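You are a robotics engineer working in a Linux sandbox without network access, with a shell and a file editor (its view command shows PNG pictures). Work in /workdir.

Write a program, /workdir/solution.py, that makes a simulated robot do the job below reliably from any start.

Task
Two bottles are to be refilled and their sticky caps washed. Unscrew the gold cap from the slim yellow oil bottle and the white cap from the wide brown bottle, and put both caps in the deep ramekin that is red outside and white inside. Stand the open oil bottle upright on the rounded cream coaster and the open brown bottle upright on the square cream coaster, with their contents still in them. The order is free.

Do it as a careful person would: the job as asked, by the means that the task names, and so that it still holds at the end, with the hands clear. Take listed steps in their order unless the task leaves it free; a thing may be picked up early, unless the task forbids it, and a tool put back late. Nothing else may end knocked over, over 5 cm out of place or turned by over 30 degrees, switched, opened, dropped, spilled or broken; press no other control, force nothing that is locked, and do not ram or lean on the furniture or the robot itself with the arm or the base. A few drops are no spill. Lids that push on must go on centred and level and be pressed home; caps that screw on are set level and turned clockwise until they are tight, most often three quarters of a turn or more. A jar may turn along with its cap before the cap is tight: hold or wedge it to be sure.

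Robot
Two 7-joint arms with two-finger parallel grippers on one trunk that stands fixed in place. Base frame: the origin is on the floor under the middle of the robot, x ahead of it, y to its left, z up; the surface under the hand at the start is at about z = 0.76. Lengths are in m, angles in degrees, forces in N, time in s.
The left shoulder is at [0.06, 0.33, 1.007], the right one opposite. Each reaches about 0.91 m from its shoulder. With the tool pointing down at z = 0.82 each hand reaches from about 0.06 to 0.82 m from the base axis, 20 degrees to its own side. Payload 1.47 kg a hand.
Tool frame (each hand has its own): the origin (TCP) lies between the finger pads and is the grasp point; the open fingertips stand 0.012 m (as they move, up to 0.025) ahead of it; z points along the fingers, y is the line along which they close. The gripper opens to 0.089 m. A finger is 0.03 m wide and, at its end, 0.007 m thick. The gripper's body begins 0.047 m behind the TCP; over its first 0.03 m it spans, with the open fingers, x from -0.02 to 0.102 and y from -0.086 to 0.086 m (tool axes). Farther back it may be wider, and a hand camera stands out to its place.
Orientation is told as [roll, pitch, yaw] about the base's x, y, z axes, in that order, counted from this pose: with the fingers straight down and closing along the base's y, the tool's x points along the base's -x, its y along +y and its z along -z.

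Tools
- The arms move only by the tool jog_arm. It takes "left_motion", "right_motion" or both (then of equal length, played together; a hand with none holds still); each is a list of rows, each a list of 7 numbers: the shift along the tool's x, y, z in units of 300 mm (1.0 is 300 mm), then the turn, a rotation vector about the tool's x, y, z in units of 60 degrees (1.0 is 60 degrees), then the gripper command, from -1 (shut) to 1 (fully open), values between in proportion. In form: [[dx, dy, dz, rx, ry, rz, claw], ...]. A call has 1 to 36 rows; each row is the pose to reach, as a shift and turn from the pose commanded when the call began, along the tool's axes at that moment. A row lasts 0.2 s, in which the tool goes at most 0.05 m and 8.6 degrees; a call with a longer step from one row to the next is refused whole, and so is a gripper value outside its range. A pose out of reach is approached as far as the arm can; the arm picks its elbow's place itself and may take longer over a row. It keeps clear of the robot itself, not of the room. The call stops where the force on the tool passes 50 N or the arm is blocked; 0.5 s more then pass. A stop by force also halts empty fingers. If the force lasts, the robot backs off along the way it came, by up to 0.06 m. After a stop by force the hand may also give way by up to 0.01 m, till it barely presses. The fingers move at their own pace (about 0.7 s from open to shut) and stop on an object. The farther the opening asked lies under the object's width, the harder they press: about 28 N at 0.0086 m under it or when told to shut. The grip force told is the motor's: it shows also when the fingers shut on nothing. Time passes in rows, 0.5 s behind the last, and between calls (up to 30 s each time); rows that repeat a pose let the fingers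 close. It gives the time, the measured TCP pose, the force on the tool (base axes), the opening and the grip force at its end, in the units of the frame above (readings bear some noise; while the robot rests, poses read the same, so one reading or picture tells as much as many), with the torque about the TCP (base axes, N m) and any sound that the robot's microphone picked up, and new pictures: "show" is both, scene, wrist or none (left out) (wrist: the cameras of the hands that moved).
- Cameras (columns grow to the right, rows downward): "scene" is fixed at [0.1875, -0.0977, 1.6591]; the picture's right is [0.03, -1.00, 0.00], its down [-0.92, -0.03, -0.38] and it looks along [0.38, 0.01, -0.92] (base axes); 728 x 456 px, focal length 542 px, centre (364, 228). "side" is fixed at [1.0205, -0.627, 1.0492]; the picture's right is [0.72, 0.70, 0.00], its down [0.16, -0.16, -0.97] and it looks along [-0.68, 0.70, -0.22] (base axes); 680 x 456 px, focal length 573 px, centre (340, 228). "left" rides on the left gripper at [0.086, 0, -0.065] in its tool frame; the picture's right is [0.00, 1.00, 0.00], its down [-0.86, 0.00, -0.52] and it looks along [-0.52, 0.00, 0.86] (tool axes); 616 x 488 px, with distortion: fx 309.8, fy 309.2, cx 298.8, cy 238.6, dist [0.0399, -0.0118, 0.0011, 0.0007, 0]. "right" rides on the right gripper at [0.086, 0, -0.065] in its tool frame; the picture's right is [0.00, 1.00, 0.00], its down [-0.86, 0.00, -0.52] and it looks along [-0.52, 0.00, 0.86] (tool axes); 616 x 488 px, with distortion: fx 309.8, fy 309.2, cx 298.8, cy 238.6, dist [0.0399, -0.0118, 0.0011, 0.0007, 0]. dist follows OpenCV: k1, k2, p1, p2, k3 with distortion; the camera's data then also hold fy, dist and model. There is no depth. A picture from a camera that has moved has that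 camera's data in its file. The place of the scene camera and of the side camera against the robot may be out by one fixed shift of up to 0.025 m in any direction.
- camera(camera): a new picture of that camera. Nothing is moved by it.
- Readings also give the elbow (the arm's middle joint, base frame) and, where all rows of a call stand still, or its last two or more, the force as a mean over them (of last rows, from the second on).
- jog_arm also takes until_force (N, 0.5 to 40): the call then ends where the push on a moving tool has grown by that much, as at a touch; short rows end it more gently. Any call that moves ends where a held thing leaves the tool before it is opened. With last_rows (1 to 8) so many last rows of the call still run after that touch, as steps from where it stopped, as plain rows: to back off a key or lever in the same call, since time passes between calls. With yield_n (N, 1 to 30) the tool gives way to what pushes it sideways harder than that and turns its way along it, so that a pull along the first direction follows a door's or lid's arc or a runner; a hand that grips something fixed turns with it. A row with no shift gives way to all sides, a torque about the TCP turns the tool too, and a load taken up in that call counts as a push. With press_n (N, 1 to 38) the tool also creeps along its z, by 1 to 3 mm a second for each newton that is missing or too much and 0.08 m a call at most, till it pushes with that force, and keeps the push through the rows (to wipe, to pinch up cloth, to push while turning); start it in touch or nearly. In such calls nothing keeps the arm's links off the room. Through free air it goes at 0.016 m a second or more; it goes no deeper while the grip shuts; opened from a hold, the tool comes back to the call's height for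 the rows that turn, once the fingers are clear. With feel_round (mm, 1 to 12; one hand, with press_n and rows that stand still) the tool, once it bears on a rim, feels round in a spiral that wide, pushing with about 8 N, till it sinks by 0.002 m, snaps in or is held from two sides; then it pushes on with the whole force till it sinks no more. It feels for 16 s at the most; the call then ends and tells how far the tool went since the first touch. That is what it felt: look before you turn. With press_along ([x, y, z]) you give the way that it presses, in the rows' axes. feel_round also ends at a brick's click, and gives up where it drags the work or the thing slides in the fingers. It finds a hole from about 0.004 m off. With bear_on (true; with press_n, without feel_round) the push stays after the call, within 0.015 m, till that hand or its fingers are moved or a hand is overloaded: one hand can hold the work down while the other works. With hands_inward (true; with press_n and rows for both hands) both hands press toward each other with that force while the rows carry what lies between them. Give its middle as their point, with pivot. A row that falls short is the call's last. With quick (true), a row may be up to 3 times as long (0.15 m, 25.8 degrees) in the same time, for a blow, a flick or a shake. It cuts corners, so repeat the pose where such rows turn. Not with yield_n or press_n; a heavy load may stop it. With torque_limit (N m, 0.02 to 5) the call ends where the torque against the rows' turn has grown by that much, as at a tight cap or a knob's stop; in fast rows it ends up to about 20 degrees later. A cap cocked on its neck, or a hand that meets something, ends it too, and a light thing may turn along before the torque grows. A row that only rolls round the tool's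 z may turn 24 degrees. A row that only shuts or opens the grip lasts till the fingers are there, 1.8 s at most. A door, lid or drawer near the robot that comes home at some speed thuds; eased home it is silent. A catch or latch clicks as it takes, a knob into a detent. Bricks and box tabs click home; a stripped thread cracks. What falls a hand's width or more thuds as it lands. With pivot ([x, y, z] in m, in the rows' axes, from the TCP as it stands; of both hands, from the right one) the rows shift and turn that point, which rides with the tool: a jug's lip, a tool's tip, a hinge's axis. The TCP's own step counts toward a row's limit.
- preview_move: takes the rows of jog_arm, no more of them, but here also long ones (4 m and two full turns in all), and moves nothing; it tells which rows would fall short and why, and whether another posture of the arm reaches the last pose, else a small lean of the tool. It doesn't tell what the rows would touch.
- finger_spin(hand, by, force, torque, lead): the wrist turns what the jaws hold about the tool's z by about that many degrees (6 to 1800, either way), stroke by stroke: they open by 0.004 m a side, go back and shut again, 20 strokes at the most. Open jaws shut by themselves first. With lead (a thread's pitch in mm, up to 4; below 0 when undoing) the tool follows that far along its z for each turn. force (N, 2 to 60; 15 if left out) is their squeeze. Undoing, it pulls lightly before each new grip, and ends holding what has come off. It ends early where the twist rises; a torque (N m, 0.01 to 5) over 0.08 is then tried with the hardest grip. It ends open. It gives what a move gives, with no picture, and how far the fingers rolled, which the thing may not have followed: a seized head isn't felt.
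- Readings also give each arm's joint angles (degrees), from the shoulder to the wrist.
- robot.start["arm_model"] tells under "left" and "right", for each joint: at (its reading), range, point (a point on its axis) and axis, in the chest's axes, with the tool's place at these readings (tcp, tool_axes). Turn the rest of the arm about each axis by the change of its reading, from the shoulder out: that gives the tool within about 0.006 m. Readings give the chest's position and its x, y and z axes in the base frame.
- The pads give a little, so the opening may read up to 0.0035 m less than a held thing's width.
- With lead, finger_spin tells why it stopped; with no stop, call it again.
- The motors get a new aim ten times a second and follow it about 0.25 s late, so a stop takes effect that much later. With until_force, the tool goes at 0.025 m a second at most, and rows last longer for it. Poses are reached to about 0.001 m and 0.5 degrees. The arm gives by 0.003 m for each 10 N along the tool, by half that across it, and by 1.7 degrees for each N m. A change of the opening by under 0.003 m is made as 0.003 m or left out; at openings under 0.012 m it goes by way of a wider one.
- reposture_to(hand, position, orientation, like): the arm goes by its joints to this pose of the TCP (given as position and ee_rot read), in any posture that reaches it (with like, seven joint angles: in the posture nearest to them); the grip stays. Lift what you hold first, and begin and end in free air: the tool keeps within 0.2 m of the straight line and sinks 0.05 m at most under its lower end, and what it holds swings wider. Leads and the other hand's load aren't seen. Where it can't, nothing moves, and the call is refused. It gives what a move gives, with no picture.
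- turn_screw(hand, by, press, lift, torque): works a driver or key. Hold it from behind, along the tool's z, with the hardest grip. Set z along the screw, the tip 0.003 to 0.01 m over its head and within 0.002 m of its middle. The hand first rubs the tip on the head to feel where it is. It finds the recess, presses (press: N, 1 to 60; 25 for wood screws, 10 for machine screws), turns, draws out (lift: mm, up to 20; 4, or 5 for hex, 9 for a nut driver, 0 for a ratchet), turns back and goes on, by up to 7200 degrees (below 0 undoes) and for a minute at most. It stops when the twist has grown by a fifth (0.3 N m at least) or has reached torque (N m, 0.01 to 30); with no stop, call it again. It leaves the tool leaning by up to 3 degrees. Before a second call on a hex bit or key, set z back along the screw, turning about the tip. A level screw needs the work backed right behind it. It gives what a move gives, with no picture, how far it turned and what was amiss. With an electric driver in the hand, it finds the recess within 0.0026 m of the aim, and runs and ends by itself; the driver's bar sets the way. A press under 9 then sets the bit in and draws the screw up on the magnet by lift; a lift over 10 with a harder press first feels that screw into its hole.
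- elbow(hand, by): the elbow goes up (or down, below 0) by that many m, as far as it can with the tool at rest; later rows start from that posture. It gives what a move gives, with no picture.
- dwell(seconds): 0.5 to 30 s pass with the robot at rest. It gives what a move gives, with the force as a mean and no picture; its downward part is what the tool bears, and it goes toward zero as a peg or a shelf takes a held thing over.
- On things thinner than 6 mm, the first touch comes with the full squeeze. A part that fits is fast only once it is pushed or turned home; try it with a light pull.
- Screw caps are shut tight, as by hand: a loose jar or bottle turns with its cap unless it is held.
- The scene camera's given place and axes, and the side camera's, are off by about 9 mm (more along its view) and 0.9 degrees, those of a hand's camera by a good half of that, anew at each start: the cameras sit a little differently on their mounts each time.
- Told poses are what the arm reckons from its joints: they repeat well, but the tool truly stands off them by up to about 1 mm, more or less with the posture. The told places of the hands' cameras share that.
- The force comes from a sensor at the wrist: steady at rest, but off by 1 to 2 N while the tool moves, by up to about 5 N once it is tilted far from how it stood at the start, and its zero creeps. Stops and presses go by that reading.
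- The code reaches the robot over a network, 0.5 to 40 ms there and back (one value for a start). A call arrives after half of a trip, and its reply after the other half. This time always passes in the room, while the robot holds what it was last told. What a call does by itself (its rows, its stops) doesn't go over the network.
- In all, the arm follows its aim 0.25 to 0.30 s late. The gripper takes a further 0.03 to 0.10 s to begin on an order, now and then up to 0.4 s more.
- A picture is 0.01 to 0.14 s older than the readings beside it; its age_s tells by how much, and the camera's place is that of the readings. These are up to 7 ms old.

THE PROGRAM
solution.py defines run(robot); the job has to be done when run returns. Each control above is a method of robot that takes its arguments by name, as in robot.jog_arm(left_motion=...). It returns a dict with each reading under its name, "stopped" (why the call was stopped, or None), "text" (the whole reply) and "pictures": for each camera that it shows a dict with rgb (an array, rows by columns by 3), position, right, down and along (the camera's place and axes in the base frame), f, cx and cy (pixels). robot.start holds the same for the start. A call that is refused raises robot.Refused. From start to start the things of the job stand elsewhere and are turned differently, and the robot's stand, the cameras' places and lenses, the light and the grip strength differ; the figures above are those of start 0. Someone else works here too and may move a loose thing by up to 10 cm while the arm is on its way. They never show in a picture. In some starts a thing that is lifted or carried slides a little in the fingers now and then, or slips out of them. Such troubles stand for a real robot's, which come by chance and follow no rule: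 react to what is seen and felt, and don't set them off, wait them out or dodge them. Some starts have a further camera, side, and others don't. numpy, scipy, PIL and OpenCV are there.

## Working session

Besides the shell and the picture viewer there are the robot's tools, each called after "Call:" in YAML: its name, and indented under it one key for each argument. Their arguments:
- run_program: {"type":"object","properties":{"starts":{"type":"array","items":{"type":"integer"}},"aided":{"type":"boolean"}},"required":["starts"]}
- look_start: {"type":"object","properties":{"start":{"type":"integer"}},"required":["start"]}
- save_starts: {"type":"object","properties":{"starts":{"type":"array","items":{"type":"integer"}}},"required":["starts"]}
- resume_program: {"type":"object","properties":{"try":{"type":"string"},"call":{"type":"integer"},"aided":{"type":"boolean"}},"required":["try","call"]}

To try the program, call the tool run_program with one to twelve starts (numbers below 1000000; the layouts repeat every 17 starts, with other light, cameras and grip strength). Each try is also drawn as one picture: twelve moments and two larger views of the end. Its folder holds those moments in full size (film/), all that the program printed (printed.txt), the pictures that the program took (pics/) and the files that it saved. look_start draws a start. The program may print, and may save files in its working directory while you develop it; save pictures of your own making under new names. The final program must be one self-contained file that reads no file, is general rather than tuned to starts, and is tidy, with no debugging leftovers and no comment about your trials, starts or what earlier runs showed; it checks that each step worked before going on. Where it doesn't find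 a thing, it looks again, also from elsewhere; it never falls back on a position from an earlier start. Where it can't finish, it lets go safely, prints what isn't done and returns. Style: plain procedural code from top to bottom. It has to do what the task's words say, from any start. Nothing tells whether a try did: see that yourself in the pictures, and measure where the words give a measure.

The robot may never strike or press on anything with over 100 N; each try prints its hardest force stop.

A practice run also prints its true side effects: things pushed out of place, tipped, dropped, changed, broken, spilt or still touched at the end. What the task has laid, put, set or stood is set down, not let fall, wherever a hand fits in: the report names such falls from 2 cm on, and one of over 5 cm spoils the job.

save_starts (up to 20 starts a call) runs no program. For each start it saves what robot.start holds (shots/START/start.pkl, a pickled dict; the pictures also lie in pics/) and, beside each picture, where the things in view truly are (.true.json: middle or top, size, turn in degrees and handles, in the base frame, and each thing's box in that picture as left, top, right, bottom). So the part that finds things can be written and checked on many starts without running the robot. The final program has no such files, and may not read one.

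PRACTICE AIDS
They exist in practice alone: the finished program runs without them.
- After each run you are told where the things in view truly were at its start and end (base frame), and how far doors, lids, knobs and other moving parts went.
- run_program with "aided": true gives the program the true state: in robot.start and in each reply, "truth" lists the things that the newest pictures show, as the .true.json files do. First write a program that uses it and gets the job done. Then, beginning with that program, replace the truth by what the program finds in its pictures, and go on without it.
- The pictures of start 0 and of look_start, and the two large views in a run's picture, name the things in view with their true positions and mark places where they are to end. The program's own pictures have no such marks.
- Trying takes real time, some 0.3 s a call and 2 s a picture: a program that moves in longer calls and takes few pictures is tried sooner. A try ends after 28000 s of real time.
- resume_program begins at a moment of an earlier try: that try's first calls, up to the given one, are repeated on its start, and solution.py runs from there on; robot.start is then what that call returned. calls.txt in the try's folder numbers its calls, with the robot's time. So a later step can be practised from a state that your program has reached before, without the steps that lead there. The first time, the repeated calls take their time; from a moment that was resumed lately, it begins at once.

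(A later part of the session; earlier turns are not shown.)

```bash
cd /workdir && cat src/a_head.py src/b_vision.py
```

```text
"""Open two bottles, put their caps in the ramekin and stand them on their coasters.

The right hand looks, carries and unscrews from above.  The left hand steadies
the standing bottle from the side.  Lengths are in m, angles in degrees, and
heights named h are measured from the table.
"""
from itertools import combinations
from types import SimpleNamespace

import cv2
import numpy as np
from scipy import ndimage
from scipy.optimize import least_squares
from scipy.spatial.transform import Rotation

UP = np.array([0.0, 0.0, 1.0])
TOOL_DOWN = np.diag([-1.0, 1.0, -1.0])
FULL_OPEN = 0.089
ROUGH_TABLE = 0.76

# Shapes.  body: (h, radius) of a turned shape; rims: (h, radius) of circles that
# show all round; cues: (colour, h, inner radius, outer radius, weight) of flat rings.
BROWN_BODY = [(0.002, 0.0335), (0.070, 0.0335), (0.080, 0.0325), (0.090, 0.029), (0.102, 0.0215)]
OIL_BODY = [(0.002, 0.020), (0.066, 0.020), (0.075, 0.0185), (0.084, 0.0145), (0.092, 0.009)]
BROWN_CUES = [('brown', 0.082, 0.023, 0.032, 1.0), ('brown', 0.082, 0.045, 0.060, -0.7)]
OIL_CUES = [('yellow', 0.076, 0.0, 0.018, 0.8), ('yellow', 0.076, 0.030, 0.045, -0.8)]
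COASTER_CUES = [('plain', 0.008, 0.0, 0.030, 1.0), ('plain', 0.008, 0.050, 0.062, -0.8)]
SHAPES = {
    'brown bottle': dict(
        body=BROWN_BODY + [(0.110, 0.0225), (0.129, 0.0225)], rims=[(0.129, 0.0222)],
        cues=BROWN_CUES + [('white', 0.129, 0.0, 0.020, 0.5), ('white', 0.129, 0.030, 0.040, -0.3)]),
    'open brown bottle': dict(
        body=BROWN_BODY + [(0.110, 0.020), (0.126, 0.020)], rims=[(0.126, 0.020)],
        cues=BROWN_CUES + [('dark', 0.126, 0.0, 0.015, 0.4)]),
    'oil bottle': dict(
        body=OIL_BODY + [(0.100, 0.012), (0.116, 0.012)], rims=[(0.116, 0.0118)],
        cues=OIL_CUES + [('yellow', 0.104, 0.0, 0.011, 0.3), ('yellow', 0.116, 0.018, 0.028, -0.2)]),
    'open oil bottle': dict(
        body=OIL_BODY + [(0.100, 0.0095), (0.113, 0.0095)], rims=[(0.113, 0.0095)],
        cues=OIL_CUES + [('yellow', 0.095, 0.0, 0.010, 0.2)]),
    'ramekin': dict(
        body=[(0.002, 0.040), (0.046, 0.045)], rims=[(0.046, 0.0428)],
        cues=[('red', 0.046, 0.042, 0.047, 1.5), ('red', 0.046, 0.0, 0.036, -1.5),
              ('white', 0.046, 0.0, 0.036, 0.4), ('white', 0.046, 0.052, 0.062, -0.4)]),
    'white cap': dict(
        body=[(0.0, 0.0225), (0.019, 0.0225)], rims=[(0.019, 0.0222)],
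        cues=[('white', 0.019, 0.0, 0.020, 1.0), ('white', 0.019, 0.032, 0.042, -0.8)]),
    'gold cap': dict(
        body=[(0.0, 0.012), (0.016, 0.012)], rims=[(0.016, 0.0118)],
        cues=[('yellow', 0.010, 0.0, 0.011, 1.0), ('yellow', 0.010, 0.020, 0.030, -0.8)]),
    'square coaster': dict(corners=[0.006, 0.006, 0.006, 0.006], cues=COASTER_CUES),
    'round coaster': dict(corners=[0.035, 0.016, 0.016, 0.035], cues=COASTER_CUES),
}
COASTER_HALF, COASTER_HEIGHT = 0.035, 0.008
RAMEKIN_FLOOR, RAMEKIN_HEIGHT = 0.0075, 0.046
CAPS = {'brown bottle': 'white cap', 'oil bottle': 'gold cap'}
CAP_HEIGHT = {'white cap': 0.019, 'gold cap': 0.016}
CAP_WIDTH = {'white cap': 0.045, 'gold cap': 0.024}
COASTERS = {'brown bottle': 'square coaster', 'oil bottle': 'round coaster'}
THREAD_LEAD = 0.0035
UNKNOWN_HEIGHT = 0.09

# The left hand steadies a bottle leaning this far, which leaves its camera just clear of the table.
HOLD_LEAN, HOLD_HEIGHT = 60.0, 0.060
# The right hand swings this far to each side without meeting the left.
STROKE = 40.0
# The left hand as balls (x, y, z, radius) in its tool frame.
HAND_BALLS = np.array([(0.088, 0, -0.078, 0.022), (0.055, 0, -0.105, 0.015), (0, 0, -0.13, 0.05),
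                       (0, 0, -0.19, 0.045), (0, 0, -0.25, 0.05)]
                      + [(0, side * y, z, r) for side in (-1, 1)
                         for y, z, r in ((0.05, -0.005, 0.02), (0.072, -0.055, 0.02), (0.025, -0.08, 0.035))])
LEFT_REST = np.array([0.33, 0.42, 1.12])
LEFT_REST_POSTURE = [10, -40, -10, 122, -8, 95, -160]
RIGHT_POSTURE = [0, 0, 0, 110, 0, 55, 0]
# Where the right hand looks from to take in the whole table: x, y, h, azimuth, lean.
SURVEY = [(0.43, -0.30, 0.31, 0, 12), (0.66, -0.30, 0.31, -15, 31), (0.70, -0.08, 0.31, 15, 20),
          (0.58, 0.08, 0.31, 50, 25), (0.40, 0.02, 0.31, 100, 15), (0.53, -0.10, 0.36, 20, 3),
          (0.42, -0.17, 0.31, -50, 25)]

# The plan of the table is a grid over the area that the arms can work in.
CELL = 0.002
PLAN_X, PLAN_Y = np.meshgrid(np.arange(0.16, 1.0, CELL), np.arange(-0.58, 0.44, CELL), indexing='ij')
PLAN = np.stack([PLAN_X, PLAN_Y], -1)


class Trouble(Exception):
    """A step has failed in a way that cannot be mended."""


# ---------------------------------------------------------------- geometry

def turn(axis, angle):
    return Rotation.from_euler(axis, angle, degrees=True).as_matrix()


def heading(azimuth):
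    a = np.radians(azimuth)
    return np.stack([np.cos(a), np.sin(a), 0 * a], -1)


def azimuth_of(vector):
    return np.degrees(np.arctan2(vector[1], vector[0]))


def distance(a, b):
    return np.linalg.norm(np.asarray(a)[..., :2] - np.asarray(b)[..., :2], axis=-1)


def over(xy, z):
    xy = np.asarray(xy, float)[..., :2]
    return np.concatenate([xy, np.broadcast_to(np.asarray(z, float)[..., None], xy.shape[:-1] + (1,))], -1)


def overhand(azimuth, lean=0.0):
    """Tool axes with the fingers leaning toward the azimuth and the camera on that side."""
    return turn('z', azimuth) @ turn('y', -lean) @ turn('z', 180) @ TOOL_DOWN


def underhand(azimuth, lean):
    """Tool axes with the fingers leaning toward the azimuth and the camera beneath them."""
    return turn('z', azimuth) @ turn('y', -lean) @ TOOL_DOWN


def fingertip(opening):
    """How far the fingertips stand ahead of the tool point; the fingers swing on links."""
    return np.sqrt(0.055 ** 2 - (opening / 2 - 0.009) ** 2) - 0.030


def blur(image, sigma):
    return cv2.GaussianBlur(image, (0, 0), sigma)


def ramp(value, none, full):
    return np.clip((value - none) / (full - none), 0, 1)


# ---------------------------------------------------------------- cameras

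def camera_axes(view):
    return np.array([view['right'], view['down'], view['along']])


def project(view, points):
    local = (np.asarray(points) - view['position']) @ camera_axes(view).T
    depth = np.maximum(local[..., 2], 1e-3)
    x, y = local[..., 0] / depth, local[..., 1] / depth
    k1, k2, p1, p2, k3 = view['dist']
    r2 = np.minimum(x * x + y * y, 2.5)
    gain = 1 + r2 * (k1 + r2 * (k2 + r2 * k3))
    u = x * gain + 2 * p1 * x * y + p2 * (r2 + 2 * x * x)
    v = y * gain + p1 * (r2 + 2 * y * y) + 2 * p2 * x * y
    return np.clip(np.stack([view['f'] * u + view['cx'], view['fy'] * v + view['cy']], -1), -9000, 9000)


def sight_lines(view, pixels):
    matrix = np.array([[view['f'], 0, view['cx']], [0, view['fy'], view['cy']], [0, 0, 1]])
    flat = cv2.undistortPoints(np.asarray(pixels, float).reshape(-1, 1, 2), matrix, np.array(view['dist']))
    return over(flat.reshape(-1, 2), 1.0)


def meet_level(view, lines, z):
    rays = lines @ camera_axes(view)
    return (view['position'] + rays * ((z - view['position'][2]) / rays[:, 2:]))[:, :2]


def sample(image, pixels):
    pixels = pixels.astype(np.float32)
    return cv2.remap(image, pixels[..., 0], pixels[..., 1], cv2.INTER_LINEAR)


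def remounted(view, mount):
    """The view with its camera shifted and turned by the six numbers of the mount's error."""
    axes = camera_axes(view)
    right, down, along = Rotation.from_rotvec(mount[3:6]).as_matrix().T @ axes
    return dict(view, position=view['position'] + mount[:3] @ axes, right=right, down=down, along=along)


def calibrate(views):
    """The mount's error and the table's level that make the table's speckles agree between views."""
    sift = cv2.SIFT_create(1200)
    marks = []
    for view in views:
        points, codes = sift.detectAndCompute(cv2.cvtColor(view['rgb'], cv2.COLOR_RGB2GRAY),
                                              view['clear'].astype(np.uint8))
        marks.append((sight_lines(view, [point.pt for point in points]), codes))
    spots = [meet_level(view, lines, ROUGH_TABLE) for view, (lines, _) in zip(views, marks)]
    pairs = []
    for i, j in combinations(range(len(views)), 2):
        near = (distance(spots[i][:, None], spots[j]) < 0.04).astype(np.uint8)
        found = cv2.BFMatcher().knnMatch(marks[i][1], marks[j][1], 2, near)
        good = [m[0] for m in found if len(m) == 2 and m[0].distance < 0.6 * m[1].distance]
        if good:
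            pairs.append((i, j, marks[i][0][[m.queryIdx for m in good]], marks[j][0][[m.trainIdx for m in good]]))
    if not pairs:
        raise Trouble('the pictures of the table do not match each other')

    def gaps(guess):
        moved = [remounted(view, guess) for view in views]
        return np.concatenate([meet_level(moved[i], a, guess[6]) - meet_level(moved[j], b, guess[6])
                               for i, j, a, b in pairs]).ravel()

    guess = np.r_[np.zeros(6), ROUGH_TABLE]
    for scale in (0.005, 0.0007):
        guess = least_squares(gaps, guess, loss='cauchy', f_scale=scale, x_scale=0.01).x
    if np.sum(np.abs(gaps(guess)) < 0.001) < 300:
        raise Trouble('the hand camera could not be calibrated')
    return guess[:6], guess[6]


def blot(view, mask, points):
    cv2.fillConvexPoly(mask, cv2.convexHull(project(view, points).reshape(-1, 2).astype(np.int32)), 0)


def blot_thing(view, mask, shape, foot):
    rings = [foot + h * UP + (r + 0.003) * heading(np.arange(0, 360, 20)) for h, r in SHAPES[shape]['body']]
    for pair in zip(rings, rings[1:]):
        blot(view, mask, np.array(pair))


def clear_of_fingers(view, place, axes, opening):
    """1 where the picture shows the room, 0 where the hand's own fingers are."""
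    mask = np.ones(view['rgb'].shape[:2], np.float32)
    tip = fingertip(opening)
    for side in (-1, 1):
        for thick, front, back in ((0.016, tip + 0.003, tip - 0.045), (0.050, tip - 0.040, -0.050)):
            corners = [[x, side * (opening / 2 + y), z]
                       for x in (-0.018, 0.018) for y in (-0.003, thick) for z in (front, back)]
            blot(view, mask, np.array(corners) @ axes.T + place)
    return mask


def bare_table(views, table):
    """The cells of the plan where two views show the same speckles at the table's level."""
    layers = []
    for view in views:
        pixels = project(view, over(PLAN, table))
        grey = np.log(sample(blur(view['rgb'].mean(-1, dtype=np.float32), 0.6), pixels) + 20)
        detail = blur(grey, 0.7) - blur(grey, 2.5)
        seen = ndimage.minimum_filter(sample(view['clear'], pixels), 7) > 0.5
        layers.append((detail, np.sqrt(blur(detail ** 2, 3) + 0.01 ** 2), seen))
    agreement = np.max([blur(a[0] * b[0], 3) / (a[1] * b[1]) * (a[2] & b[2])
                        for a, b in combinations(layers, 2)], axis=0)
    bare = ndimage.binary_opening(ndimage.median_filter(agreement, 7) > 0.62, iterations=4)
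    labels, _ = ndimage.label(bare)
    return labels == 1 + np.argmax(np.bincount(labels.ravel(), minlength=2)[1:])


def table_colour(views, bare, table):
    samples = []
    for view in views:
        pixels = project(view, over(PLAN, table))
        samples.append(sample(blur(view['rgb'], 1.0), pixels)[bare & (sample(view['clear'], pixels) > 0.5)])
    return np.median(np.concatenate(samples), axis=0).astype(np.float32)


def classify(view, reference):
    """Add to the view how much each pixel looks like each colour, measured against the table's."""
    level = np.log((blur(view['rgb'].astype(np.float32), 1.0) + 3) / (reference + 3))
    light = level[..., 1]
    red, blue = level[..., 0] - light, level[..., 2] - light
    grain = np.sqrt(np.maximum(blur(light ** 2, 1.5) - blur(light, 1.5) ** 2, 0))
    pale = ramp(blue, -0.02, 0.06) * ramp(red, 0.08, 0.03)
    view['colours'] = {
        'yellow': ramp(blue, -0.25, -0.45) * ramp(red, 0.32, 0.24) * ramp(red, -0.08, 0.0),
        'brown': ramp(light, -0.5, -0.8) * ramp(red, 0.12, 0.25) * ramp(red, 0.8, 0.6),
        'red': ramp(red, 0.25, 0.6),
        'dark': ramp(light, -0.6, -1.0),
        'white': pale * ramp(light, -0.9, -0.5) * ramp(grain, 0.10, 0.05),
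        'plain': pale * ramp(light, -0.4, -0.1) * ramp(grain, 0.03, 0.012),
    }
    view['tones'] = np.dstack([light, 2 * red, 2 * blue])
    return view


# ---------------------------------------------------------------- finding things

def ring_kernel(inner, outer):
    steps = np.arange(-int(outer / CELL) - 1, int(outer / CELL) + 2) * CELL
    radius = np.hypot(*np.meshgrid(steps, steps))
    ring = ((radius >= inner) & (radius <= outer)).astype(np.float32)
    return ring / ring.sum()


def colour_evidence(shape, views, level):
    """For each cell of the plan, how well the colours fit the shape standing there."""
    total, weight = 0, 0
    for view in views:
        score, seen = 0, 1
        for colour, h, inner, outer, factor in SHAPES[shape]['cues']:
            pixels = project(view, over(PLAN, level + h))
            clear = sample(view['clear'], pixels)
            kernel = ring_kernel(inner, outer)
            share = cv2.filter2D(clear, -1, kernel)
            score += factor * cv2.filter2D(clear * sample(view['colours'][colour], pixels), -1, kernel) / (share + 0.02)
            if factor > 0:
                seen = np.minimum(seen, ramp(share, 0.3, 0.9))
        total, weight = total + score * seen, weight + seen
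    return total / np.maximum(weight, min(len(views), 2) - 0.3)


def outline(shape, eye, yaw):
    """Points on the edges that a camera at eye (from the shape's foot) sees, and points just along them."""
    model = SHAPES[shape]
    if 'corners' in model:
        loop = np.concatenate([(COASTER_HALF - r) * np.sqrt(2) * heading(45 + 90 * k)
                               + r * heading(90 * k + np.linspace(0, 90, 12))
                               for k, r in enumerate(model['corners'])])
        loop = np.vstack([loop, loop[:1]]) @ turn('z', yaw).T + COASTER_HEIGHT * UP
        run = np.r_[0, np.cumsum(distance(loop[1:], loop[:-1]) + 1e-9)]
        marks = np.linspace(0, run[-1], 80, endpoint=False)
        return [np.stack([np.interp(marks + ahead, run, column) for column in loop.T], -1) for ahead in (0, 0.0005)]
    angles = np.arange(0, 360, 7.5)
    points = [h * UP + r * heading(angles) for h, r in model['rims']]
    onward = [h * UP + r * heading(angles + 1) for h, r in model['rims']]
    heights, radii = np.array(model['body']).T
    h = np.arange(heights[0] + 0.002, heights[-1] - 0.001, 0.004)
    r = np.interp(h, heights, radii)
    slope = (np.interp(h + 0.001, heights, radii) - np.interp(h - 0.001, heights, radii)) / 0.002
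    cosine = (r + slope * (eye[2] - h)) / max(np.hypot(*eye[:2]), 1e-6)
    h, r, slope, cosine = (a[np.abs(cosine) < 0.95] for a in (h, r, slope, cosine))
    for side in (-1, 1):
        outward = heading(azimuth_of(eye) + side * np.degrees(np.arccos(cosine)))
        edge = h[:, None] * UP + r[:, None] * outward
        points.append(edge)
        onward.append(edge - side * 0.0005 * (UP + slope[:, None] * outward))
    return np.concatenate(points), np.concatenate(onward)


def edge_evidence(shape, views, level, centre, shifts, yaw):
    """For each shift from centre, how sharp the pictures are on the outline and how calm within it."""
    total, count, whole = 0, 0, 0
    for view in views:
        foot = over(centre, level)
        points, onward = outline(shape, view['position'] - foot, yaw)
        along = project(view, foot + onward) - project(view, foot + points)
        normal = along[:, ::-1] * [-1, 1] / (np.linalg.norm(along, axis=1, keepdims=True) + 1e-9)
        pixels = project(view, foot + points + over(shifts, 0.0)[:, None])
        outside, inside, deep = (sample(view['tones'], pixels + step * normal) for step in (1.5, -1.5, -4.5))
        jump, ripple = np.linalg.norm(outside - inside, axis=-1), np.linalg.norm(inside - deep, axis=-1)
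        seen = sample(view['clear'], pixels) > 0.5
        total += (seen * (jump / (jump + 0.2) - 0.7 * ripple / (ripple + 0.2))).sum(1)
        count, whole = count + seen.sum(1), max(whole, len(points))
    return total / np.maximum(count, 0.6 * whole)


def square_of_shifts(step, count):
    steps = np.arange(-count, count + 1) * step
    return np.stack(np.meshgrid(steps, steps), -1).reshape(-1, 2)


def fit_outline(shape, views, level, centre):
    yaws = np.arange(0, 360, 10.0) if 'corners' in SHAPES[shape] else [0.0]
    for shifts in (square_of_shifts(0.0012, 7), square_of_shifts(0.0003, 4)):
        scores = np.array([edge_evidence(shape, views, level, centre, shifts, yaw) for yaw in yaws])
        i, j = np.unravel_index(np.argmax(scores), scores.shape)
        centre = centre + shifts[j]
        yaws = yaws[i] + np.linspace(-6, 6, 7) if len(yaws) > 1 else yaws
    return centre, scores[i, j]


def candidates(shape, views, level, region):
    """The best few places of the shape within the region, as (colour fit, edge fit, place)."""
    evidence = np.where(region, colour_evidence(shape, views, level), 0)
    found = []
    for _ in range(3):
        cell = np.unravel_index(np.argmax(evidence), evidence.shape)
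        if evidence[cell] < 0.15:
            break
        centre, edges = fit_outline(shape, views, level, PLAN[cell])
        found.append((evidence[cell], edges, centre))
        evidence[distance(PLAN, PLAN[cell]) < 0.04] = 0
    return found
```

```bash
cd /workdir && cat src/c_motion.py
```

```text
# ---------------------------------------------------------------- moving

def measured(job, hand):
    axes = Rotation.from_euler('xyz', job.now[hand + '_ee_rot'], degrees=True).as_matrix() @ TOOL_DOWN
    return np.array(job.now[hand + '_position']), axes


def opening_of(job, hand):
    return job.now[hand + '_width']


def claw(opening):
    return float(np.clip(2 * opening / FULL_OPEN - 1, -1, 1))


def move(job, hand, place, axes=None, step=0.04, twist=8.0, opening=None, **options):
    """Go straight to the pose.  True if the hand got there, False if something stopped it."""
    axes = job.aim[hand][1] if axes is None else axes
    if opening is not None:
        job.claw[hand] = claw(opening)
    while True:
        start, frame = job.aim[hand]
        shift = frame.T @ (place - start)
        spin = Rotation.from_matrix(frame.T @ axes).as_rotvec(degrees=True)
        count = int(np.ceil(max(np.linalg.norm(shift) / step, np.linalg.norm(spin) / twist, 1)))
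        shares = np.arange(1, min(count, 36) + 1) / count
        rows = [[*(share * shift / 0.3).tolist(), *(share * spin / 60).tolist(), job.claw[hand]] for share in shares]
        job.now = job.robot.jog_arm(**{hand + '_motion': rows}, **options)
        goal = start + frame @ shift * shares[-1]
        job.aim[hand] = goal, frame @ Rotation.from_rotvec(spin * shares[-1], degrees=True).as_matrix()
        if job.now['stopped'] or np.linalg.norm(measured(job, hand)[0] - goal) > 0.008:
            job.aim[hand] = measured(job, hand)
            return False
        if count <= 36:
            return True


def travel(job, hand, place, axes=None, **options):
    """A move through free air, which has to arrive."""
    if not move(job, hand, place, axes, **options):
        raise Trouble(f"the {hand} hand did not get to {np.round(place, 2)}: {job.now['stopped'] or 'out of reach'}")


def set_fingers(job, hand, opening):
    job.claw[hand] = claw(opening)
    job.now = job.robot.jog_arm(**{hand + '_motion': [[0, 0, 0, 0, 0, 0, job.claw[hand]]] * 3})


def grips(job, hand, width):
    return abs(opening_of(job, hand) + 0.001 - width) < 0.005 and job.now[hand + '_gripper_force'] > 4


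def reposture(job, hand, place, axes, posture):
    angles = Rotation.from_matrix(axes @ TOOL_DOWN).as_euler('xyz', degrees=True)
    job.now = job.robot.reposture_to(hand=hand, position=np.asarray(place, float).tolist(),
                                     orientation=angles.tolist(), like=np.asarray(posture, float).tolist())
    job.aim[hand] = measured(job, hand)
    if job.now['stopped']:
        raise Trouble(f"the {hand} arm was stopped while changing its posture: {job.now['stopped']}")


def shoulder(job, hand):
    return np.array(job.arms[hand]['point'][0]) + job.chest


def forward(job, hand, angles):
    """The tool's place and axes, and each joint's place and axis, at these joint angles."""
    arm = job.arms[hand]
    frame, offset, joints, axes = np.eye(3), job.chest, [], []
    for point, axis, rest, angle in zip(np.array(arm['point']), np.array(arm['axis']), arm['at'], angles):
        joints.append(frame @ point + offset)
        axes.append(frame @ axis)
        swing = cv2.Rodrigues(axis * np.radians(angle - rest))[0]
        frame, offset = frame @ swing, offset + frame @ (point - swing @ point)
    return frame @ arm['tcp'] + offset, frame @ np.array(arm['tool_axes']).T, np.array(joints), np.array(axes)


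def posture_for(job, hand, place, axes, seed):
    """Joint angles near the seed that reach the pose well inside the joints' ranges, or None."""
    low, high = np.array(job.arms[hand]['range']).T + [[10], [-10]]
    low[3] = 35
    angles = np.array(seed, float)
    for _ in range(40):
        tool, frame, joints, joint_axes = forward(job, hand, angles)
        error = np.r_[place - tool, 0.3 * Rotation.from_matrix(axes @ frame.T).as_rotvec()]
        if np.linalg.norm(error) < 0.001:
            return angles
        jacobian = np.vstack([np.cross(joint_axes, tool - joints).T, 0.3 * joint_axes.T])
        change = np.degrees(jacobian.T @ np.linalg.solve(jacobian @ jacobian.T + 3e-4 * np.eye(6), error))
        angles = np.clip(angles + change / max(1, np.abs(change).max() / 15), low, high)
    return None


def outward(job, xy):
    return azimuth_of(over(xy, 0.0) - shoulder(job, 'right'))


def lean_for(job, place):
    """The least outward lean of the right hand with which its arm is not stretched at this place."""
    base = shoulder(job, 'right')
    for lean in np.arange(0.0, 56.0):
        frame = overhand(outward(job, place), lean)
        wrist = place - 0.247 * frame[:, 2] - 0.076 * frame[:, 0]
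        if np.linalg.norm(wrist - base) < 0.615:
            break
    return lean


def hover(job, xy, h, lean=0.0, **options):
    """Bring the right hand over a spot, rising before it crosses the table and sinking after."""
    place = over(xy, job.table + h)
    axes = overhand(outward(job, xy), max(lean, lean_for(job, place)))
    start = job.aim['right'][0]
    crossing = job.table + 0.19
    if distance(start, place) > 0.03 and start[2] < crossing - 0.005:
        rise(job, crossing)
    if distance(start, place) > 0.03 and place[2] < crossing:
        travel(job, 'right', over(xy, crossing), overhand(outward(job, xy), max(lean, lean_for(job, over(xy, crossing)))),
               **options)
    travel(job, 'right', place, axes, **options)


def rise(job, z):
    """Draw the right hand back along its fingers up to the level z."""
    start, frame = job.aim['right']
    travel(job, 'right', start + frame[:, 2] * (z - start[2]) / frame[2, 2], step=0.025)


# ---------------------------------------------------------------- looking

def shape_of(job, name):
    return 'open ' + name if name in job.opened else name


def level_of(job, name, xy):
    """The level that a thing at xy stands on."""
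    raised = name in COASTERS and any(distance(xy, job.places[c]) < 0.03 for c in COASTERS.values() if c in job.places)
    return job.table + COASTER_HEIGHT * raised


def raw_view(job):
    view = dict(job.robot.camera(camera='right')['pictures']['right'])
    view['clear'] = clear_of_fingers(view, *measured(job, 'right'), opening_of(job, 'right'))
    return view


def take_view(job):
    view = classify(remounted(raw_view(job), job.mount), job.reference)
    if job.held:
        shape, foot = job.held
        place, axes = measured(job, 'right')
        blot_thing(view, view['clear'], shape, place + axes @ foot)
    return view


def without_others(job, views, name):
    """The views with the other standing things blotted out."""
    masked = [dict(view, clear=view['clear'].copy()) for view in views]
    for other, xy in job.places.items():
        if other != name and 'body' in SHAPES[other]:
            for view in masked:
                blot_thing(view, view['clear'], shape_of(job, other), over(xy, level_of(job, other, xy)))
    return masked


def find(job, name, views, near=None, within=0.14):
    """Look for a thing in the views and note its place.  True if it is found."""
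    shape = shape_of(job, name)
    region = job.tabletop if near is None else job.tabletop & (distance(PLAN, near) < within)
    level = job.table if near is None else level_of(job, name, near)
    if name in COASTERS.values():
        views = without_others(job, views, name)
    for colours, edges, xy in sorted(candidates(shape, views, level, region), key=lambda c: -c[0] - 2 * c[1]):
        if level_of(job, name, xy) != level:
            xy, edges = fit_outline(shape, views, level_of(job, name, xy), xy)
        if colours + 2 * edges < 1.15 or edges < 0.2:
            continue
        if name in COASTERS.values():
            square, rounded = (fit_outline(s, views, level, xy)[1] for s in ('square coaster', 'round coaster'))
            if (square > 0.85 * rounded) != (name == 'square coaster'):
                continue
        job.places[name] = xy
        return True
    return False


def survey_views(job, snap):
    views = []
    if job.aim['right'][0][2] < job.table + 0.19:
        rise(job, job.table + 0.19)
    for x, y, h, azimuth, lean in SURVEY:
        travel(job, 'right', np.array([x, y, job.table + h]), overhand(azimuth, lean), step=0.048)
        views.append(snap(job))
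    return views


def look_around(job, xy):
    """Views of a spot from above and from both sides, one at a time."""
    for offset, h in ((0.0, 0.24), (0.07, 0.29), (-0.07, 0.29)):
        spot = over(xy, 0.0) + offset * heading(outward(job, xy) + 90) - 0.02 * heading(outward(job, xy))
        hover(job, spot, h, lean=15)
        yield take_view(job)


def locate(job, name):
    """Find a thing afresh: around its last place, and failing that all over the table."""
    if name in job.places:
        for view in look_around(job, job.places[name]):
            if find(job, name, [view], job.places[name]):
                return job.places[name]
    views = survey_views(job, take_view)
    if not find(job, name, views) and not any(find(job, name, [view]) for view in views):
        raise Trouble(f'the {name} cannot be found standing on the table')
    return job.places[name]


def survey(job):
    """Calibrate the right hand's camera, map the bare table and find the five things."""
    reposture(job, 'left', LEFT_REST, underhand(25, 0), LEFT_REST_POSTURE)
    x, y, h, azimuth, lean = SURVEY[0]
    reposture(job, 'right', [x, y, job.table + h], overhand(azimuth, lean), RIGHT_POSTURE)
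    views = survey_views(job, raw_view)
    job.mount, job.table = calibrate(views)
    views = [remounted(view, job.mount) for view in views]
    bare = bare_table(views, job.table)
    job.reference = table_colour(views, bare, job.table)
    job.tabletop = ndimage.distance_transform_edt(~bare) * CELL < 0.07
    views = [classify(view, job.reference) for view in views]
    for name in ('ramekin', *COASTERS, *COASTERS.values()):
        if not find(job, name, views) and not any(find(job, name, [view]) for view in views):
            locate(job, name)
        bare |= distance(PLAN, job.places[name]) < size_of(name)[0] + 0.004
    specks, count = ndimage.label(~bare)
    bare |= (np.bincount(specks.ravel()) * CELL ** 2 < 0.0003)[specks]
    job.bare = ndimage.distance_transform_edt(bare) * CELL > 0.006


# ---------------------------------------------------------------- planning

def size_of(shape):
    """Radius and height."""
    if 'corners' in SHAPES[shape]:
        return COASTER_HALF * np.sqrt(2), COASTER_HEIGHT
    heights, radii = np.array(SHAPES[shape]['body']).T
    return radii.max(), heights.max()


def terrain(job, moving):
    """How high things stand in each cell of the plan, leaving out the one that is being handled."""
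    heights = np.where(job.bare, 0, UNKNOWN_HEIGHT).astype(np.float32)
    for name, xy in job.places.items():
        if name != moving:
            radius, height = size_of(name)
            cells = distance(PLAN, xy) < radius + (0.015 if name in COASTERS else 0)
            heights[cells] = np.maximum(heights[cells], height + level_of(job, name, xy) - job.table)
    return heights


def widened(heights, radius):
    return cv2.dilate(heights, (ring_kernel(0, radius) > 0).astype(np.uint8))


def height_at(heights, xy):
    cell = np.round((np.asarray(xy)[..., :2] - PLAN[0, 0]) / CELL).astype(int)
    cell = np.clip(cell, 0, np.array(heights.shape) - 1)
    return heights[cell[..., 0], cell[..., 1]]


def route(job, name, start, goal):
    """A way for a bottle that stays as low as it can: its bend, and the height that it has to clear."""
    radius = size_of(name)[0] + 0.010
    heights = terrain(job, name)
    for end in (start, goal):
        heights[(distance(PLAN, end) < radius + 0.006) & (heights > COASTER_HEIGHT + 0.001)] = 0
    heights = widened(heights, radius)
    bends = np.vstack([(start + goal) / 2, PLAN[::10, ::10][job.bare[::10, ::10]]])
    reach = distance(bends, shoulder(job, 'right'))
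    furthest = max(distance(end, shoulder(job, 'right')) for end in (start, goal))
    bends = bends[(reach < max(furthest, 0.66) + 0.001) & (reach > 0.25)]
    shares = np.linspace(0, 1, 60)[:, None, None]
    way = np.concatenate([start + shares * (bends - start), bends + shares * (goal - bends)])
    highest = np.maximum(height_at(heights, way).max(0), COASTER_HEIGHT)
    best = np.argmin(distance(bends, start) + distance(bends, goal) + 8 * highest)
    return bends[best], float(highest[best])


def hold_poses(job, xy, azimuth):
    """Where the left hand enters, where it waits above the bottle and where it holds it, and its axes."""
    hold = over(xy, job.table + HOLD_HEIGHT) - 0.003 * heading(azimuth)
    home = heading(azimuth_of(shoulder(job, 'left') - hold))
    above = hold + 0.14 * UP - 0.02 * heading(azimuth)
    return above + 0.13 * UP + 0.12 * home, above, hold, underhand(azimuth, HOLD_LEAN)


def links(job, hand, angles):
    joints = forward(job, hand, angles)[2][[0, 3, 5, 6]]
    return np.concatenate([np.linspace(a, b, 8) for a, b in zip(joints, joints[1:])])


def plan_hold(job, xy, clearances):
    """A direction from which the left hand can steady a bottle at xy, with its posture on entering; or None."""
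    cap = over(xy, job.table + 0.15)
    if lean_for(job, cap) > 0 or distance(xy, shoulder(job, 'right')) < 0.25:
        return None
    straight = azimuth_of(cap - shoulder(job, 'left'))
    for offset in (25, -25, 35, -35, 15, -15, 45, -45, 55, -55):
        azimuth = straight + offset
        entry, above, hold, axes = hold_poses(job, xy, azimuth)
        blocked = False
        for ball, heights in zip(HAND_BALLS, clearances):
            centres = np.linspace(above, hold, 8) + axes @ ball[:3]
            room = np.maximum(centres[:, 2] - ball[3] - 0.01 - job.table, 0.001)
            blocked |= bool(np.any(height_at(heights, centres) > room))
        if blocked or outward(job, xy) - (azimuth - STROKE) > 155:
            continue
        side = -np.sign(offset)
        postures = [posture_for(job, 'left', hold, axes, [-straight, 45, 0, 90, 120 * side, 25, 50 * side])]
        for place in (above, entry):
            if postures[-1] is not None:
                postures.append(posture_for(job, 'left', place, axes, postures[-1]))
        right = posture_for(job, 'right', cap, overhand(azimuth), RIGHT_POSTURE)
        if right is None or postures[-1] is None or min(posture[5] for posture in postures) < 10:
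            continue
        left_links, right_links = links(job, 'left', postures[0]), links(job, 'right', right)
        if np.linalg.norm(left_links[:, None] - right_links, axis=-1).min() > 0.16 and left_links[15, 0] > 0.2:
            return azimuth, postures[-1]
    return None


def plan_station(job, name):
    """Where to open a bottle: on its coaster if both hands can work there, else on bare table close to it."""
    heights = terrain(job, name)
    clearances = [widened(heights, ball[3] + 0.012) for ball in HAND_BALLS]
    start, coaster = job.places[name], job.places[COASTERS[name]]
    free = widened(heights, size_of(name)[0] + 0.015)[::10, ::10] == 0
    spots = np.vstack([start, PLAN[::10, ::10][free]])
    costs = distance(spots, coaster) + np.r_[0, np.full(len(spots) - 1, 0.06)]
    if distance(start, coaster) > 0.008:
        spots, costs = np.vstack([coaster, spots]), np.r_[0, costs]
    best = None
    for index in np.argsort(costs):
        if best and best[0] <= costs[index]:
            break
        hold = plan_hold(job, spots[index], clearances)
        if hold:
            cost = costs[index] + 4 * (route(job, name, spots[index], coaster)[1] - COASTER_HEIGHT)
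            if not best or cost < best[0]:
                best = cost - 1e-6, spots[index], hold
    if not best:
        raise Trouble(f'there is no room for both hands to work on the {name}')
    return best[1:]
```

```bash
cd /workdir && cat src/d_job.py dev/hooks.py build.sh
```

```text
# ---------------------------------------------------------------- carrying

def grasp_place(xy, top, axes, width, depth):
    """The tool point at which the fingers reach this deep past the top of a thing this wide."""
    return over(xy, top - 0.008) + axes[:, 2] * (depth - 0.008 - fingertip(width))


def let_go(job, opening):
    set_fingers(job, 'right', opening)
    job.held = None


def pick_bottle(job, name, lean):
    """Grip a bottle by its top, where the last look finds it.  True if the hand has it."""
    shape = shape_of(job, name)
    height, radius = SHAPES[shape]['body'][-1]
    for _ in range(4):
        xy = job.places[name]
        foot = over(xy, level_of(job, name, xy))
        axes = overhand(outward(job, xy), max(lean, lean_for(job, foot + (height + 0.04) * UP)))
        place = grasp_place(xy, foot[2] + height, axes, 2 * radius, 0.016)
        if job.aim['right'][0][2] < job.table + 0.18:
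            rise(job, job.table + 0.19)
        travel(job, 'right', place - 0.065 * axes[:, 2], axes, opening=2 * radius + 0.028)
        if not find(job, name, [take_view(job)], xy):
            locate(job, name)
        elif distance(job.places[name], xy) < 0.008:
            break
    else:
        return False
    shift = over(job.places[name] - xy, 0.0)
    if move(job, 'right', place + shift, step=0.008, until_force=4):
        set_fingers(job, 'right', 0)
        if grips(job, 'right', 2 * radius):
            job.held = shape, axes.T @ (foot - place)
            return True
        let_go(job, 2 * radius + 0.028)
    rise(job, job.table + 0.19)
    return False


def bring(job, xy, z, **options):
    """Move the foot of the held thing to this point, upright.  False if the move was cut short."""
    axes = job.aim['right'][1]
    axes = turn('z', outward(job, xy) - azimuth_of(axes[:, 0])) @ axes
    return move(job, 'right', over(xy, z) - axes @ job.held[1], axes, **options)


def held_foot(job):
    place, axes = measured(job, 'right')
    return place + axes @ job.held[1]


def carry_to(job, name, goal, width):
    """Take the held bottle low over the table to above the goal.  False if it leaves the fingers."""
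    start = held_foot(job)[:2]
    bend, height = route(job, name, start, goal)
    z = max(job.table + height + 0.012, held_foot(job)[2])
    for xy, step in ((start, 0.008), (bend, 0.018), (goal, 0.018)):
        arrived = bring(job, xy, z, step=step, twist=5)
        if not grips(job, 'right', width):
            return False
        if not arrived:
            raise Trouble(f"the way of the {name} is blocked: {job.now['stopped'] or 'out of reach'}")
    return True


def lookout(job, name, coaster):
    """A spot beside the coaster from which the camera sees it past the held bottle."""
    heights = widened(terrain(job, name), size_of(name)[0] + 0.012)
    angles = np.arange(-100, 101, 20)
    spots = coaster - 0.085 * heading(outward(job, coaster) + angles)[:, :2]
    costs = (8 * np.maximum(height_at(heights, spots), COASTER_HEIGHT) + distance(spots, held_foot(job))
             + np.abs(angles) * 0.001 + (distance(spots, shoulder(job, 'right')) < 0.24))
    return spots[np.argmin(costs)]


def carry_to_coaster(job, name, width):
    """Take the held bottle to above its coaster, seeing on the way that the coaster is still there."""
    coaster = COASTERS[name]
    for _ in range(3):
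        expected = job.places[coaster]
        if not carry_to(job, name, lookout(job, name, expected), width):
            return False
        if not find(job, coaster, [take_view(job)], expected):
            return True
        if distance(job.places[coaster], expected) > 0.02:
            continue
        expected = job.places[coaster]
        if not carry_to(job, name, expected, width):
            return False
        if not find(job, coaster, [take_view(job)], expected) or distance(job.places[coaster], expected) < 0.012:
            job.places[coaster] = expected
            break
    return True


def set_down(job, level):
    """Lower the held thing until it touches.  How far above the level its foot then is, or None."""
    foot = held_foot(job)
    if foot[2] > level + 0.025:
        bring(job, foot[:2], level + 0.02, step=0.01, until_force=3)
    if bring(job, foot[:2], level - 0.014, step=0.002, until_force=2.5):
        return None
    return held_foot(job)[2] - level


def move_bottle(job, name, goal):
    """Carry a bottle to a spot, or to its coaster if that is the goal, and stand it there."""
    width = 2 * SHAPES[shape_of(job, name)]['body'][-1][1]
    onto_coaster = distance(goal, job.places[COASTERS[name]]) < 0.001
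    beyond = over(goal, job.table + 0.17) + 0.04 * onto_coaster * heading(outward(job, goal))
    if not pick_bottle(job, name, lean_for(job, beyond)):
        return
    del job.places[name]
    arrived = carry_to_coaster(job, name, width) if onto_coaster else carry_to(job, name, goal, width)
    xy = held_foot(job)[:2]
    if arrived:
        set_down(job, level_of(job, name, xy))
    job.places[name] = xy
    let_go(job, width + 0.028)
    rise(job, job.table + 0.21)


# ---------------------------------------------------------------- unscrewing

def watch(job, xy):
    """Put the right hand where it sees the spot and leaves the left hand room."""
    azimuth = -100.0
    travel(job, 'right', over(xy, job.table + 0.23) + 0.13 * heading(azimuth), overhand(azimuth))


def withdraw_left(job, xy, azimuth):
    entry, above, _, _ = hold_poses(job, xy, azimuth)
    set_fingers(job, 'left', FULL_OPEN)
    travel(job, 'left', above, step=0.015)
    travel(job, 'left', entry)
    reposture(job, 'left', LEFT_REST, underhand(25, 0), LEFT_REST_POSTURE)


def steady(job, name, azimuth, posture):
    """Take hold of the standing bottle with the left hand.  If that fails the hand goes back to rest."""
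    xy = job.places[name]
    watch(job, xy)
    entry, above, _, axes = hold_poses(job, xy, azimuth)
    reposture(job, 'left', entry, axes, posture)
    travel(job, 'left', above, axes, opening=FULL_OPEN)
    view = take_view(job)
    before = job.places['ramekin']
    find(job, 'ramekin', [view], before)
    if find(job, name, [view], xy) and max(distance(job.places[name], xy), distance(job.places['ramekin'], before)) < 0.01:
        if move(job, 'left', hold_poses(job, xy, azimuth)[2], step=0.01, until_force=5):
            set_fingers(job, 'left', 0)
            if grips(job, 'left', 2 * size_of(name)[0]):
                return True
    withdraw_left(job, xy, azimuth)
    return False


def unscrew(job, name, azimuth):
    """Turn the cap of the steadied bottle anticlockwise, stroke by stroke, until it lifts off."""
    cap = CAPS[name]
    width, depth = CAP_WIDTH[cap], CAP_HEIGHT[cap] - 0.003
    first, last = overhand(azimuth - STROKE), overhand(azimuth + STROKE)
    xy = job.places[name]
    top = level_of(job, name, xy) + size_of(name)[1]
    place = grasp_place(xy, top, first, width, depth)
    travel(job, 'right', place + 0.075 * UP, overhand(azimuth), opening=width + 0.02)
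    travel(job, 'right', place + 0.045 * UP, first)
    if find(job, name, [take_view(job)], xy, within=0.015):
        place = grasp_place(job.places[name], top, first, width, depth)
    if not move(job, 'right', place, step=0.006, opening=width + 0.012, until_force=4):
        return False
    for _ in range(16):
        set_fingers(job, 'right', 0)
        if not grips(job, 'right', width):
            break
        place = place + min(THREAD_LEAD * 2 * STROKE / 360, top + 0.005 - (place[2] - fingertip(width) + depth)) * UP
        if not move(job, 'right', place, last, twist=8):
            break
        if move(job, 'right', place + 0.02 * UP, step=0.003, until_force=4):
            if not grips(job, 'right', width):
                break
            job.held = cap, last.T @ ((depth - fingertip(width) - CAP_HEIGHT[cap]) * UP)
            job.opened.add(name)
            return True
        move(job, 'right', place, last, step=0.003)
        set_fingers(job, 'right', width + 0.012)
        travel(job, 'right', place, first, twist=20)
    let_go(job, width + 0.012)
    return False


def open_bottle(job, name):
    """Leave the bottle standing open, its cap in the right hand and the left hand at rest."""
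    for _ in range(8):
        locate(job, name)
        station, (azimuth, posture) = plan_station(job, name)
        if distance(station, job.places[name]) > 0.001:
            move_bottle(job, name, station)
        elif steady(job, name, azimuth, posture):
            unscrewed = unscrew(job, name, azimuth)
            rise(job, job.table + 0.2)
            watch(job, station)
            withdraw_left(job, station, azimuth)
            if unscrewed:
                return
    raise Trouble(f'the {CAPS[name]} does not come off')


# ---------------------------------------------------------------- the ramekin

def put_cap_in_ramekin(job, cap):
    """Set the held cap down in the middle of the ramekin, on the floor or on the cap that lies there."""
    width = CAP_WIDTH[cap]
    for _ in range(5):
        xy = job.places['ramekin']
        lean = lean_for(job, over(xy, job.table + 0.08))
        hover(job, xy - 0.03 * heading(outward(job, xy))[:2], 0.16, lean)
        if not grips(job, 'right', width):
            raise Trouble(f'the {cap} was lost')
        if not find(job, 'ramekin', [take_view(job)], xy):
            locate(job, 'ramekin')
        elif distance(job.places['ramekin'], xy) < 0.01:
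            break
    xy = job.places['ramekin']
    axes = overhand(outward(job, xy), lean)
    travel(job, 'right', over(xy, job.table + RAMEKIN_HEIGHT + 0.012) - axes @ job.held[1], axes, step=0.02)
    pile = sum(CAP_HEIGHT[other] for other in job.washed)
    set_down(job, job.table + RAMEKIN_FLOOR + pile)
    let_go(job, width + 0.004)
    travel(job, 'right', job.aim['right'][0] + 0.06 * UP, step=0.01)
    job.washed.add(cap)


# ---------------------------------------------------------------- the job

def stand_on_coaster(job, name):
    coaster = COASTERS[name]
    for _ in range(6):
        xy = locate(job, name)
        if distance(xy, job.places[coaster]) < 0.008:
            return
        locate(job, coaster)
        move_bottle(job, name, job.places[coaster])
    raise Trouble(f'the {name} does not get onto its coaster')


def run(robot):
    start = robot.start
    job = SimpleNamespace(robot=robot, now=start, arms=start['arm_model'], chest=np.array(start['chest position']),
                          table=ROUGH_TABLE, claw={'left': 1.0, 'right': 1.0}, places={}, held=None,
                          opened=set(), washed=set())
    job.aim = {hand: measured(job, hand) for hand in ('left', 'right')}
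    try:
        survey(job)
        for name in COASTERS:
            open_bottle(job, name)
            put_cap_in_ramekin(job, CAPS[name])
            stand_on_coaster(job, name)
        hover(job, np.array([0.4, -0.25]), 0.33)
    except (Trouble, robot.Refused) as trouble:
        print('Not done:', trouble)


# ======== development hooks (never part of the final program) ========
import pickle as _pk, time as _tm, traceback as _tb
_LOG=open('log.txt','w'); _TR={}; _N=[0]; _J=[None]
_KEEP={'oil bottle':'oil bottle','vitamin bottle':'brown bottle','ramekin':'ramekin','round clay coaster':'round coaster','square clay coaster':'square coaster'}
def _log(*a): print(*a,file=_LOG,flush=True)
def _truth(r):
    for t in r.get('truth',[]) or []:
        n=_KEEP.get(t['name'])
        if t['name']=='lid': n='white cap' if max(t['size'])>0.035 else 'gold cap'
        if n:
            old=_TR.get(n); _TR[n]=t
            if old and (np.linalg.norm(np.subtract(old['centre'],t['centre']))>0.0025 or abs(old['tilt']-t['tilt'])>1): _log('      TRUTH',n,old['centre'],'->',t['centre'],'tilt',t['tilt'])
class _Spy:
    def __init__(s,r): s._r=r; s.start=r.start; s.Refused=r.Refused; _truth(r.start)
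    def __getattr__(s,n):
        f=getattr(s._r,n)
        def g(**k):
            _N[0]+=1
            r=f(**k); h='left' if 'left_motion' in k or k.get('hand')=='left' else 'right'
            if 'clock' in r:
                _log('  #%d t=%.1f %s %s'%(_N[0],r['clock'],n,h),r[h+'_position'],r[h+'_ee_rot'],'w',r[h+'_width'],r[h+'_gripper_force'],'F',r[h+'_ft_force'],'Tz',r[h+'_wrist_torque'][2],'q',[int(a) for a in r[h+'_joint angles']],
                  {a:b for a,b in k.items() if 'motion' not in a and n=='jog_arm'} or '',('STOP '+r['stopped'][:110]) if r['stopped'] else '',
                  {a:b for a,b in r.items() if not a.startswith(('left_','right_','chest','stopped')) and 'joints allow' not in a and a not in('text','truth','pictures','clock')} or '')
            else: _log('  #%d %s'%(_N[0],n),k.get('camera',''))
            _truth(r); return r
        return g
def _fmt(x):
    if isinstance(x,np.ndarray): return str(np.round(x,4).tolist()) if x.size<8 else '..'
    if isinstance(x,(tuple,list)): return '('+', '.join(_fmt(a) for a in x)+')' if len(x)<8 else '..'
    if isinstance(x,(dict,SimpleNamespace)): return '.'
    if isinstance(x,(float,np.floating)): return '%.4g'%x
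    return str(x)
def _wrap(name):
    f=globals().get(name)
    if not f: return
    def g(*a,**k):
        if a and isinstance(a[0],SimpleNamespace): _J[0]=a[0]
        if name not in('find','candidates','route','calibrate'): _log('>',name,*[_fmt(x) for x in a[1:]])
        r=f(*a,**k)
        if name=='find':
            t=_TR.get(a[1]); e='' if not(r and t) else 'err %s'%np.round(1000*(a[0].places[a[1]]-t['centre'][:2]),1)
            _log('    find',a[1],len(a[2]),r,_fmt(a[0].places.get(a[1])),e)
        elif name=='candidates': _log('    cand',a[0],' | '.join('%.2f %.2f %s'%(c[0],c[1],np.round(c[2],3)) for c in r))
        elif name=='route': _log('    route',_fmt(a[2]),_fmt(r),_fmt(a[3]))
        else: _log('<',name,_fmt(r))
        return r
    globals()[name]=g
for _n in 'survey calibrate find candidates route plan_station locate pick_bottle carry_to carry_to_coaster set_down move_bottle steady unscrew open_bottle put_cap_in_ramekin stand_on_coaster pick_cap search_cap stand_up check cap_lies_in_ramekin stands_on_coaster'.split(): _wrap(_n)
_raw=raw_view; _VIEWS=[]
def raw_view(job):
    v=_raw(job)
    _VIEWS.append(dict(n=_N[0],view={k:(x if k not in('rgb','clear') else None) for k,x in v.items()},jpg=cv2.imencode('.png',v['rgb'])[1],pose=measured(job,'right'),width=opening_of(job,'right'),truth=dict(_TR),held=job.held,opened=set(job.opened),places=dict(job.places)))
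    return v
_run=run
def run(robot):
    t=_tm.time()
    try: _run(_Spy(robot))
    except Exception: _log(_tb.format_exc()); print(_tb.format_exc()[-700:])
    j=_J[0]
    _pk.dump(dict(views=_VIEWS,**{k:getattr(j,k,None) for k in('mount','table','reference','bare','tabletop','places','arms','chest')}),open('views.pkl','wb'))
    _log('real time',_tm.time()-t,'cpu',_tm.process_time())
#!/bin/bash
cd /workdir
if [ "$1" = final ]; then cat src/*.py > solution.py; else cat src/*.py dev/hooks.py > solution.py; fi
python3 -m py_compile solution.py && wc -l solution.py
```

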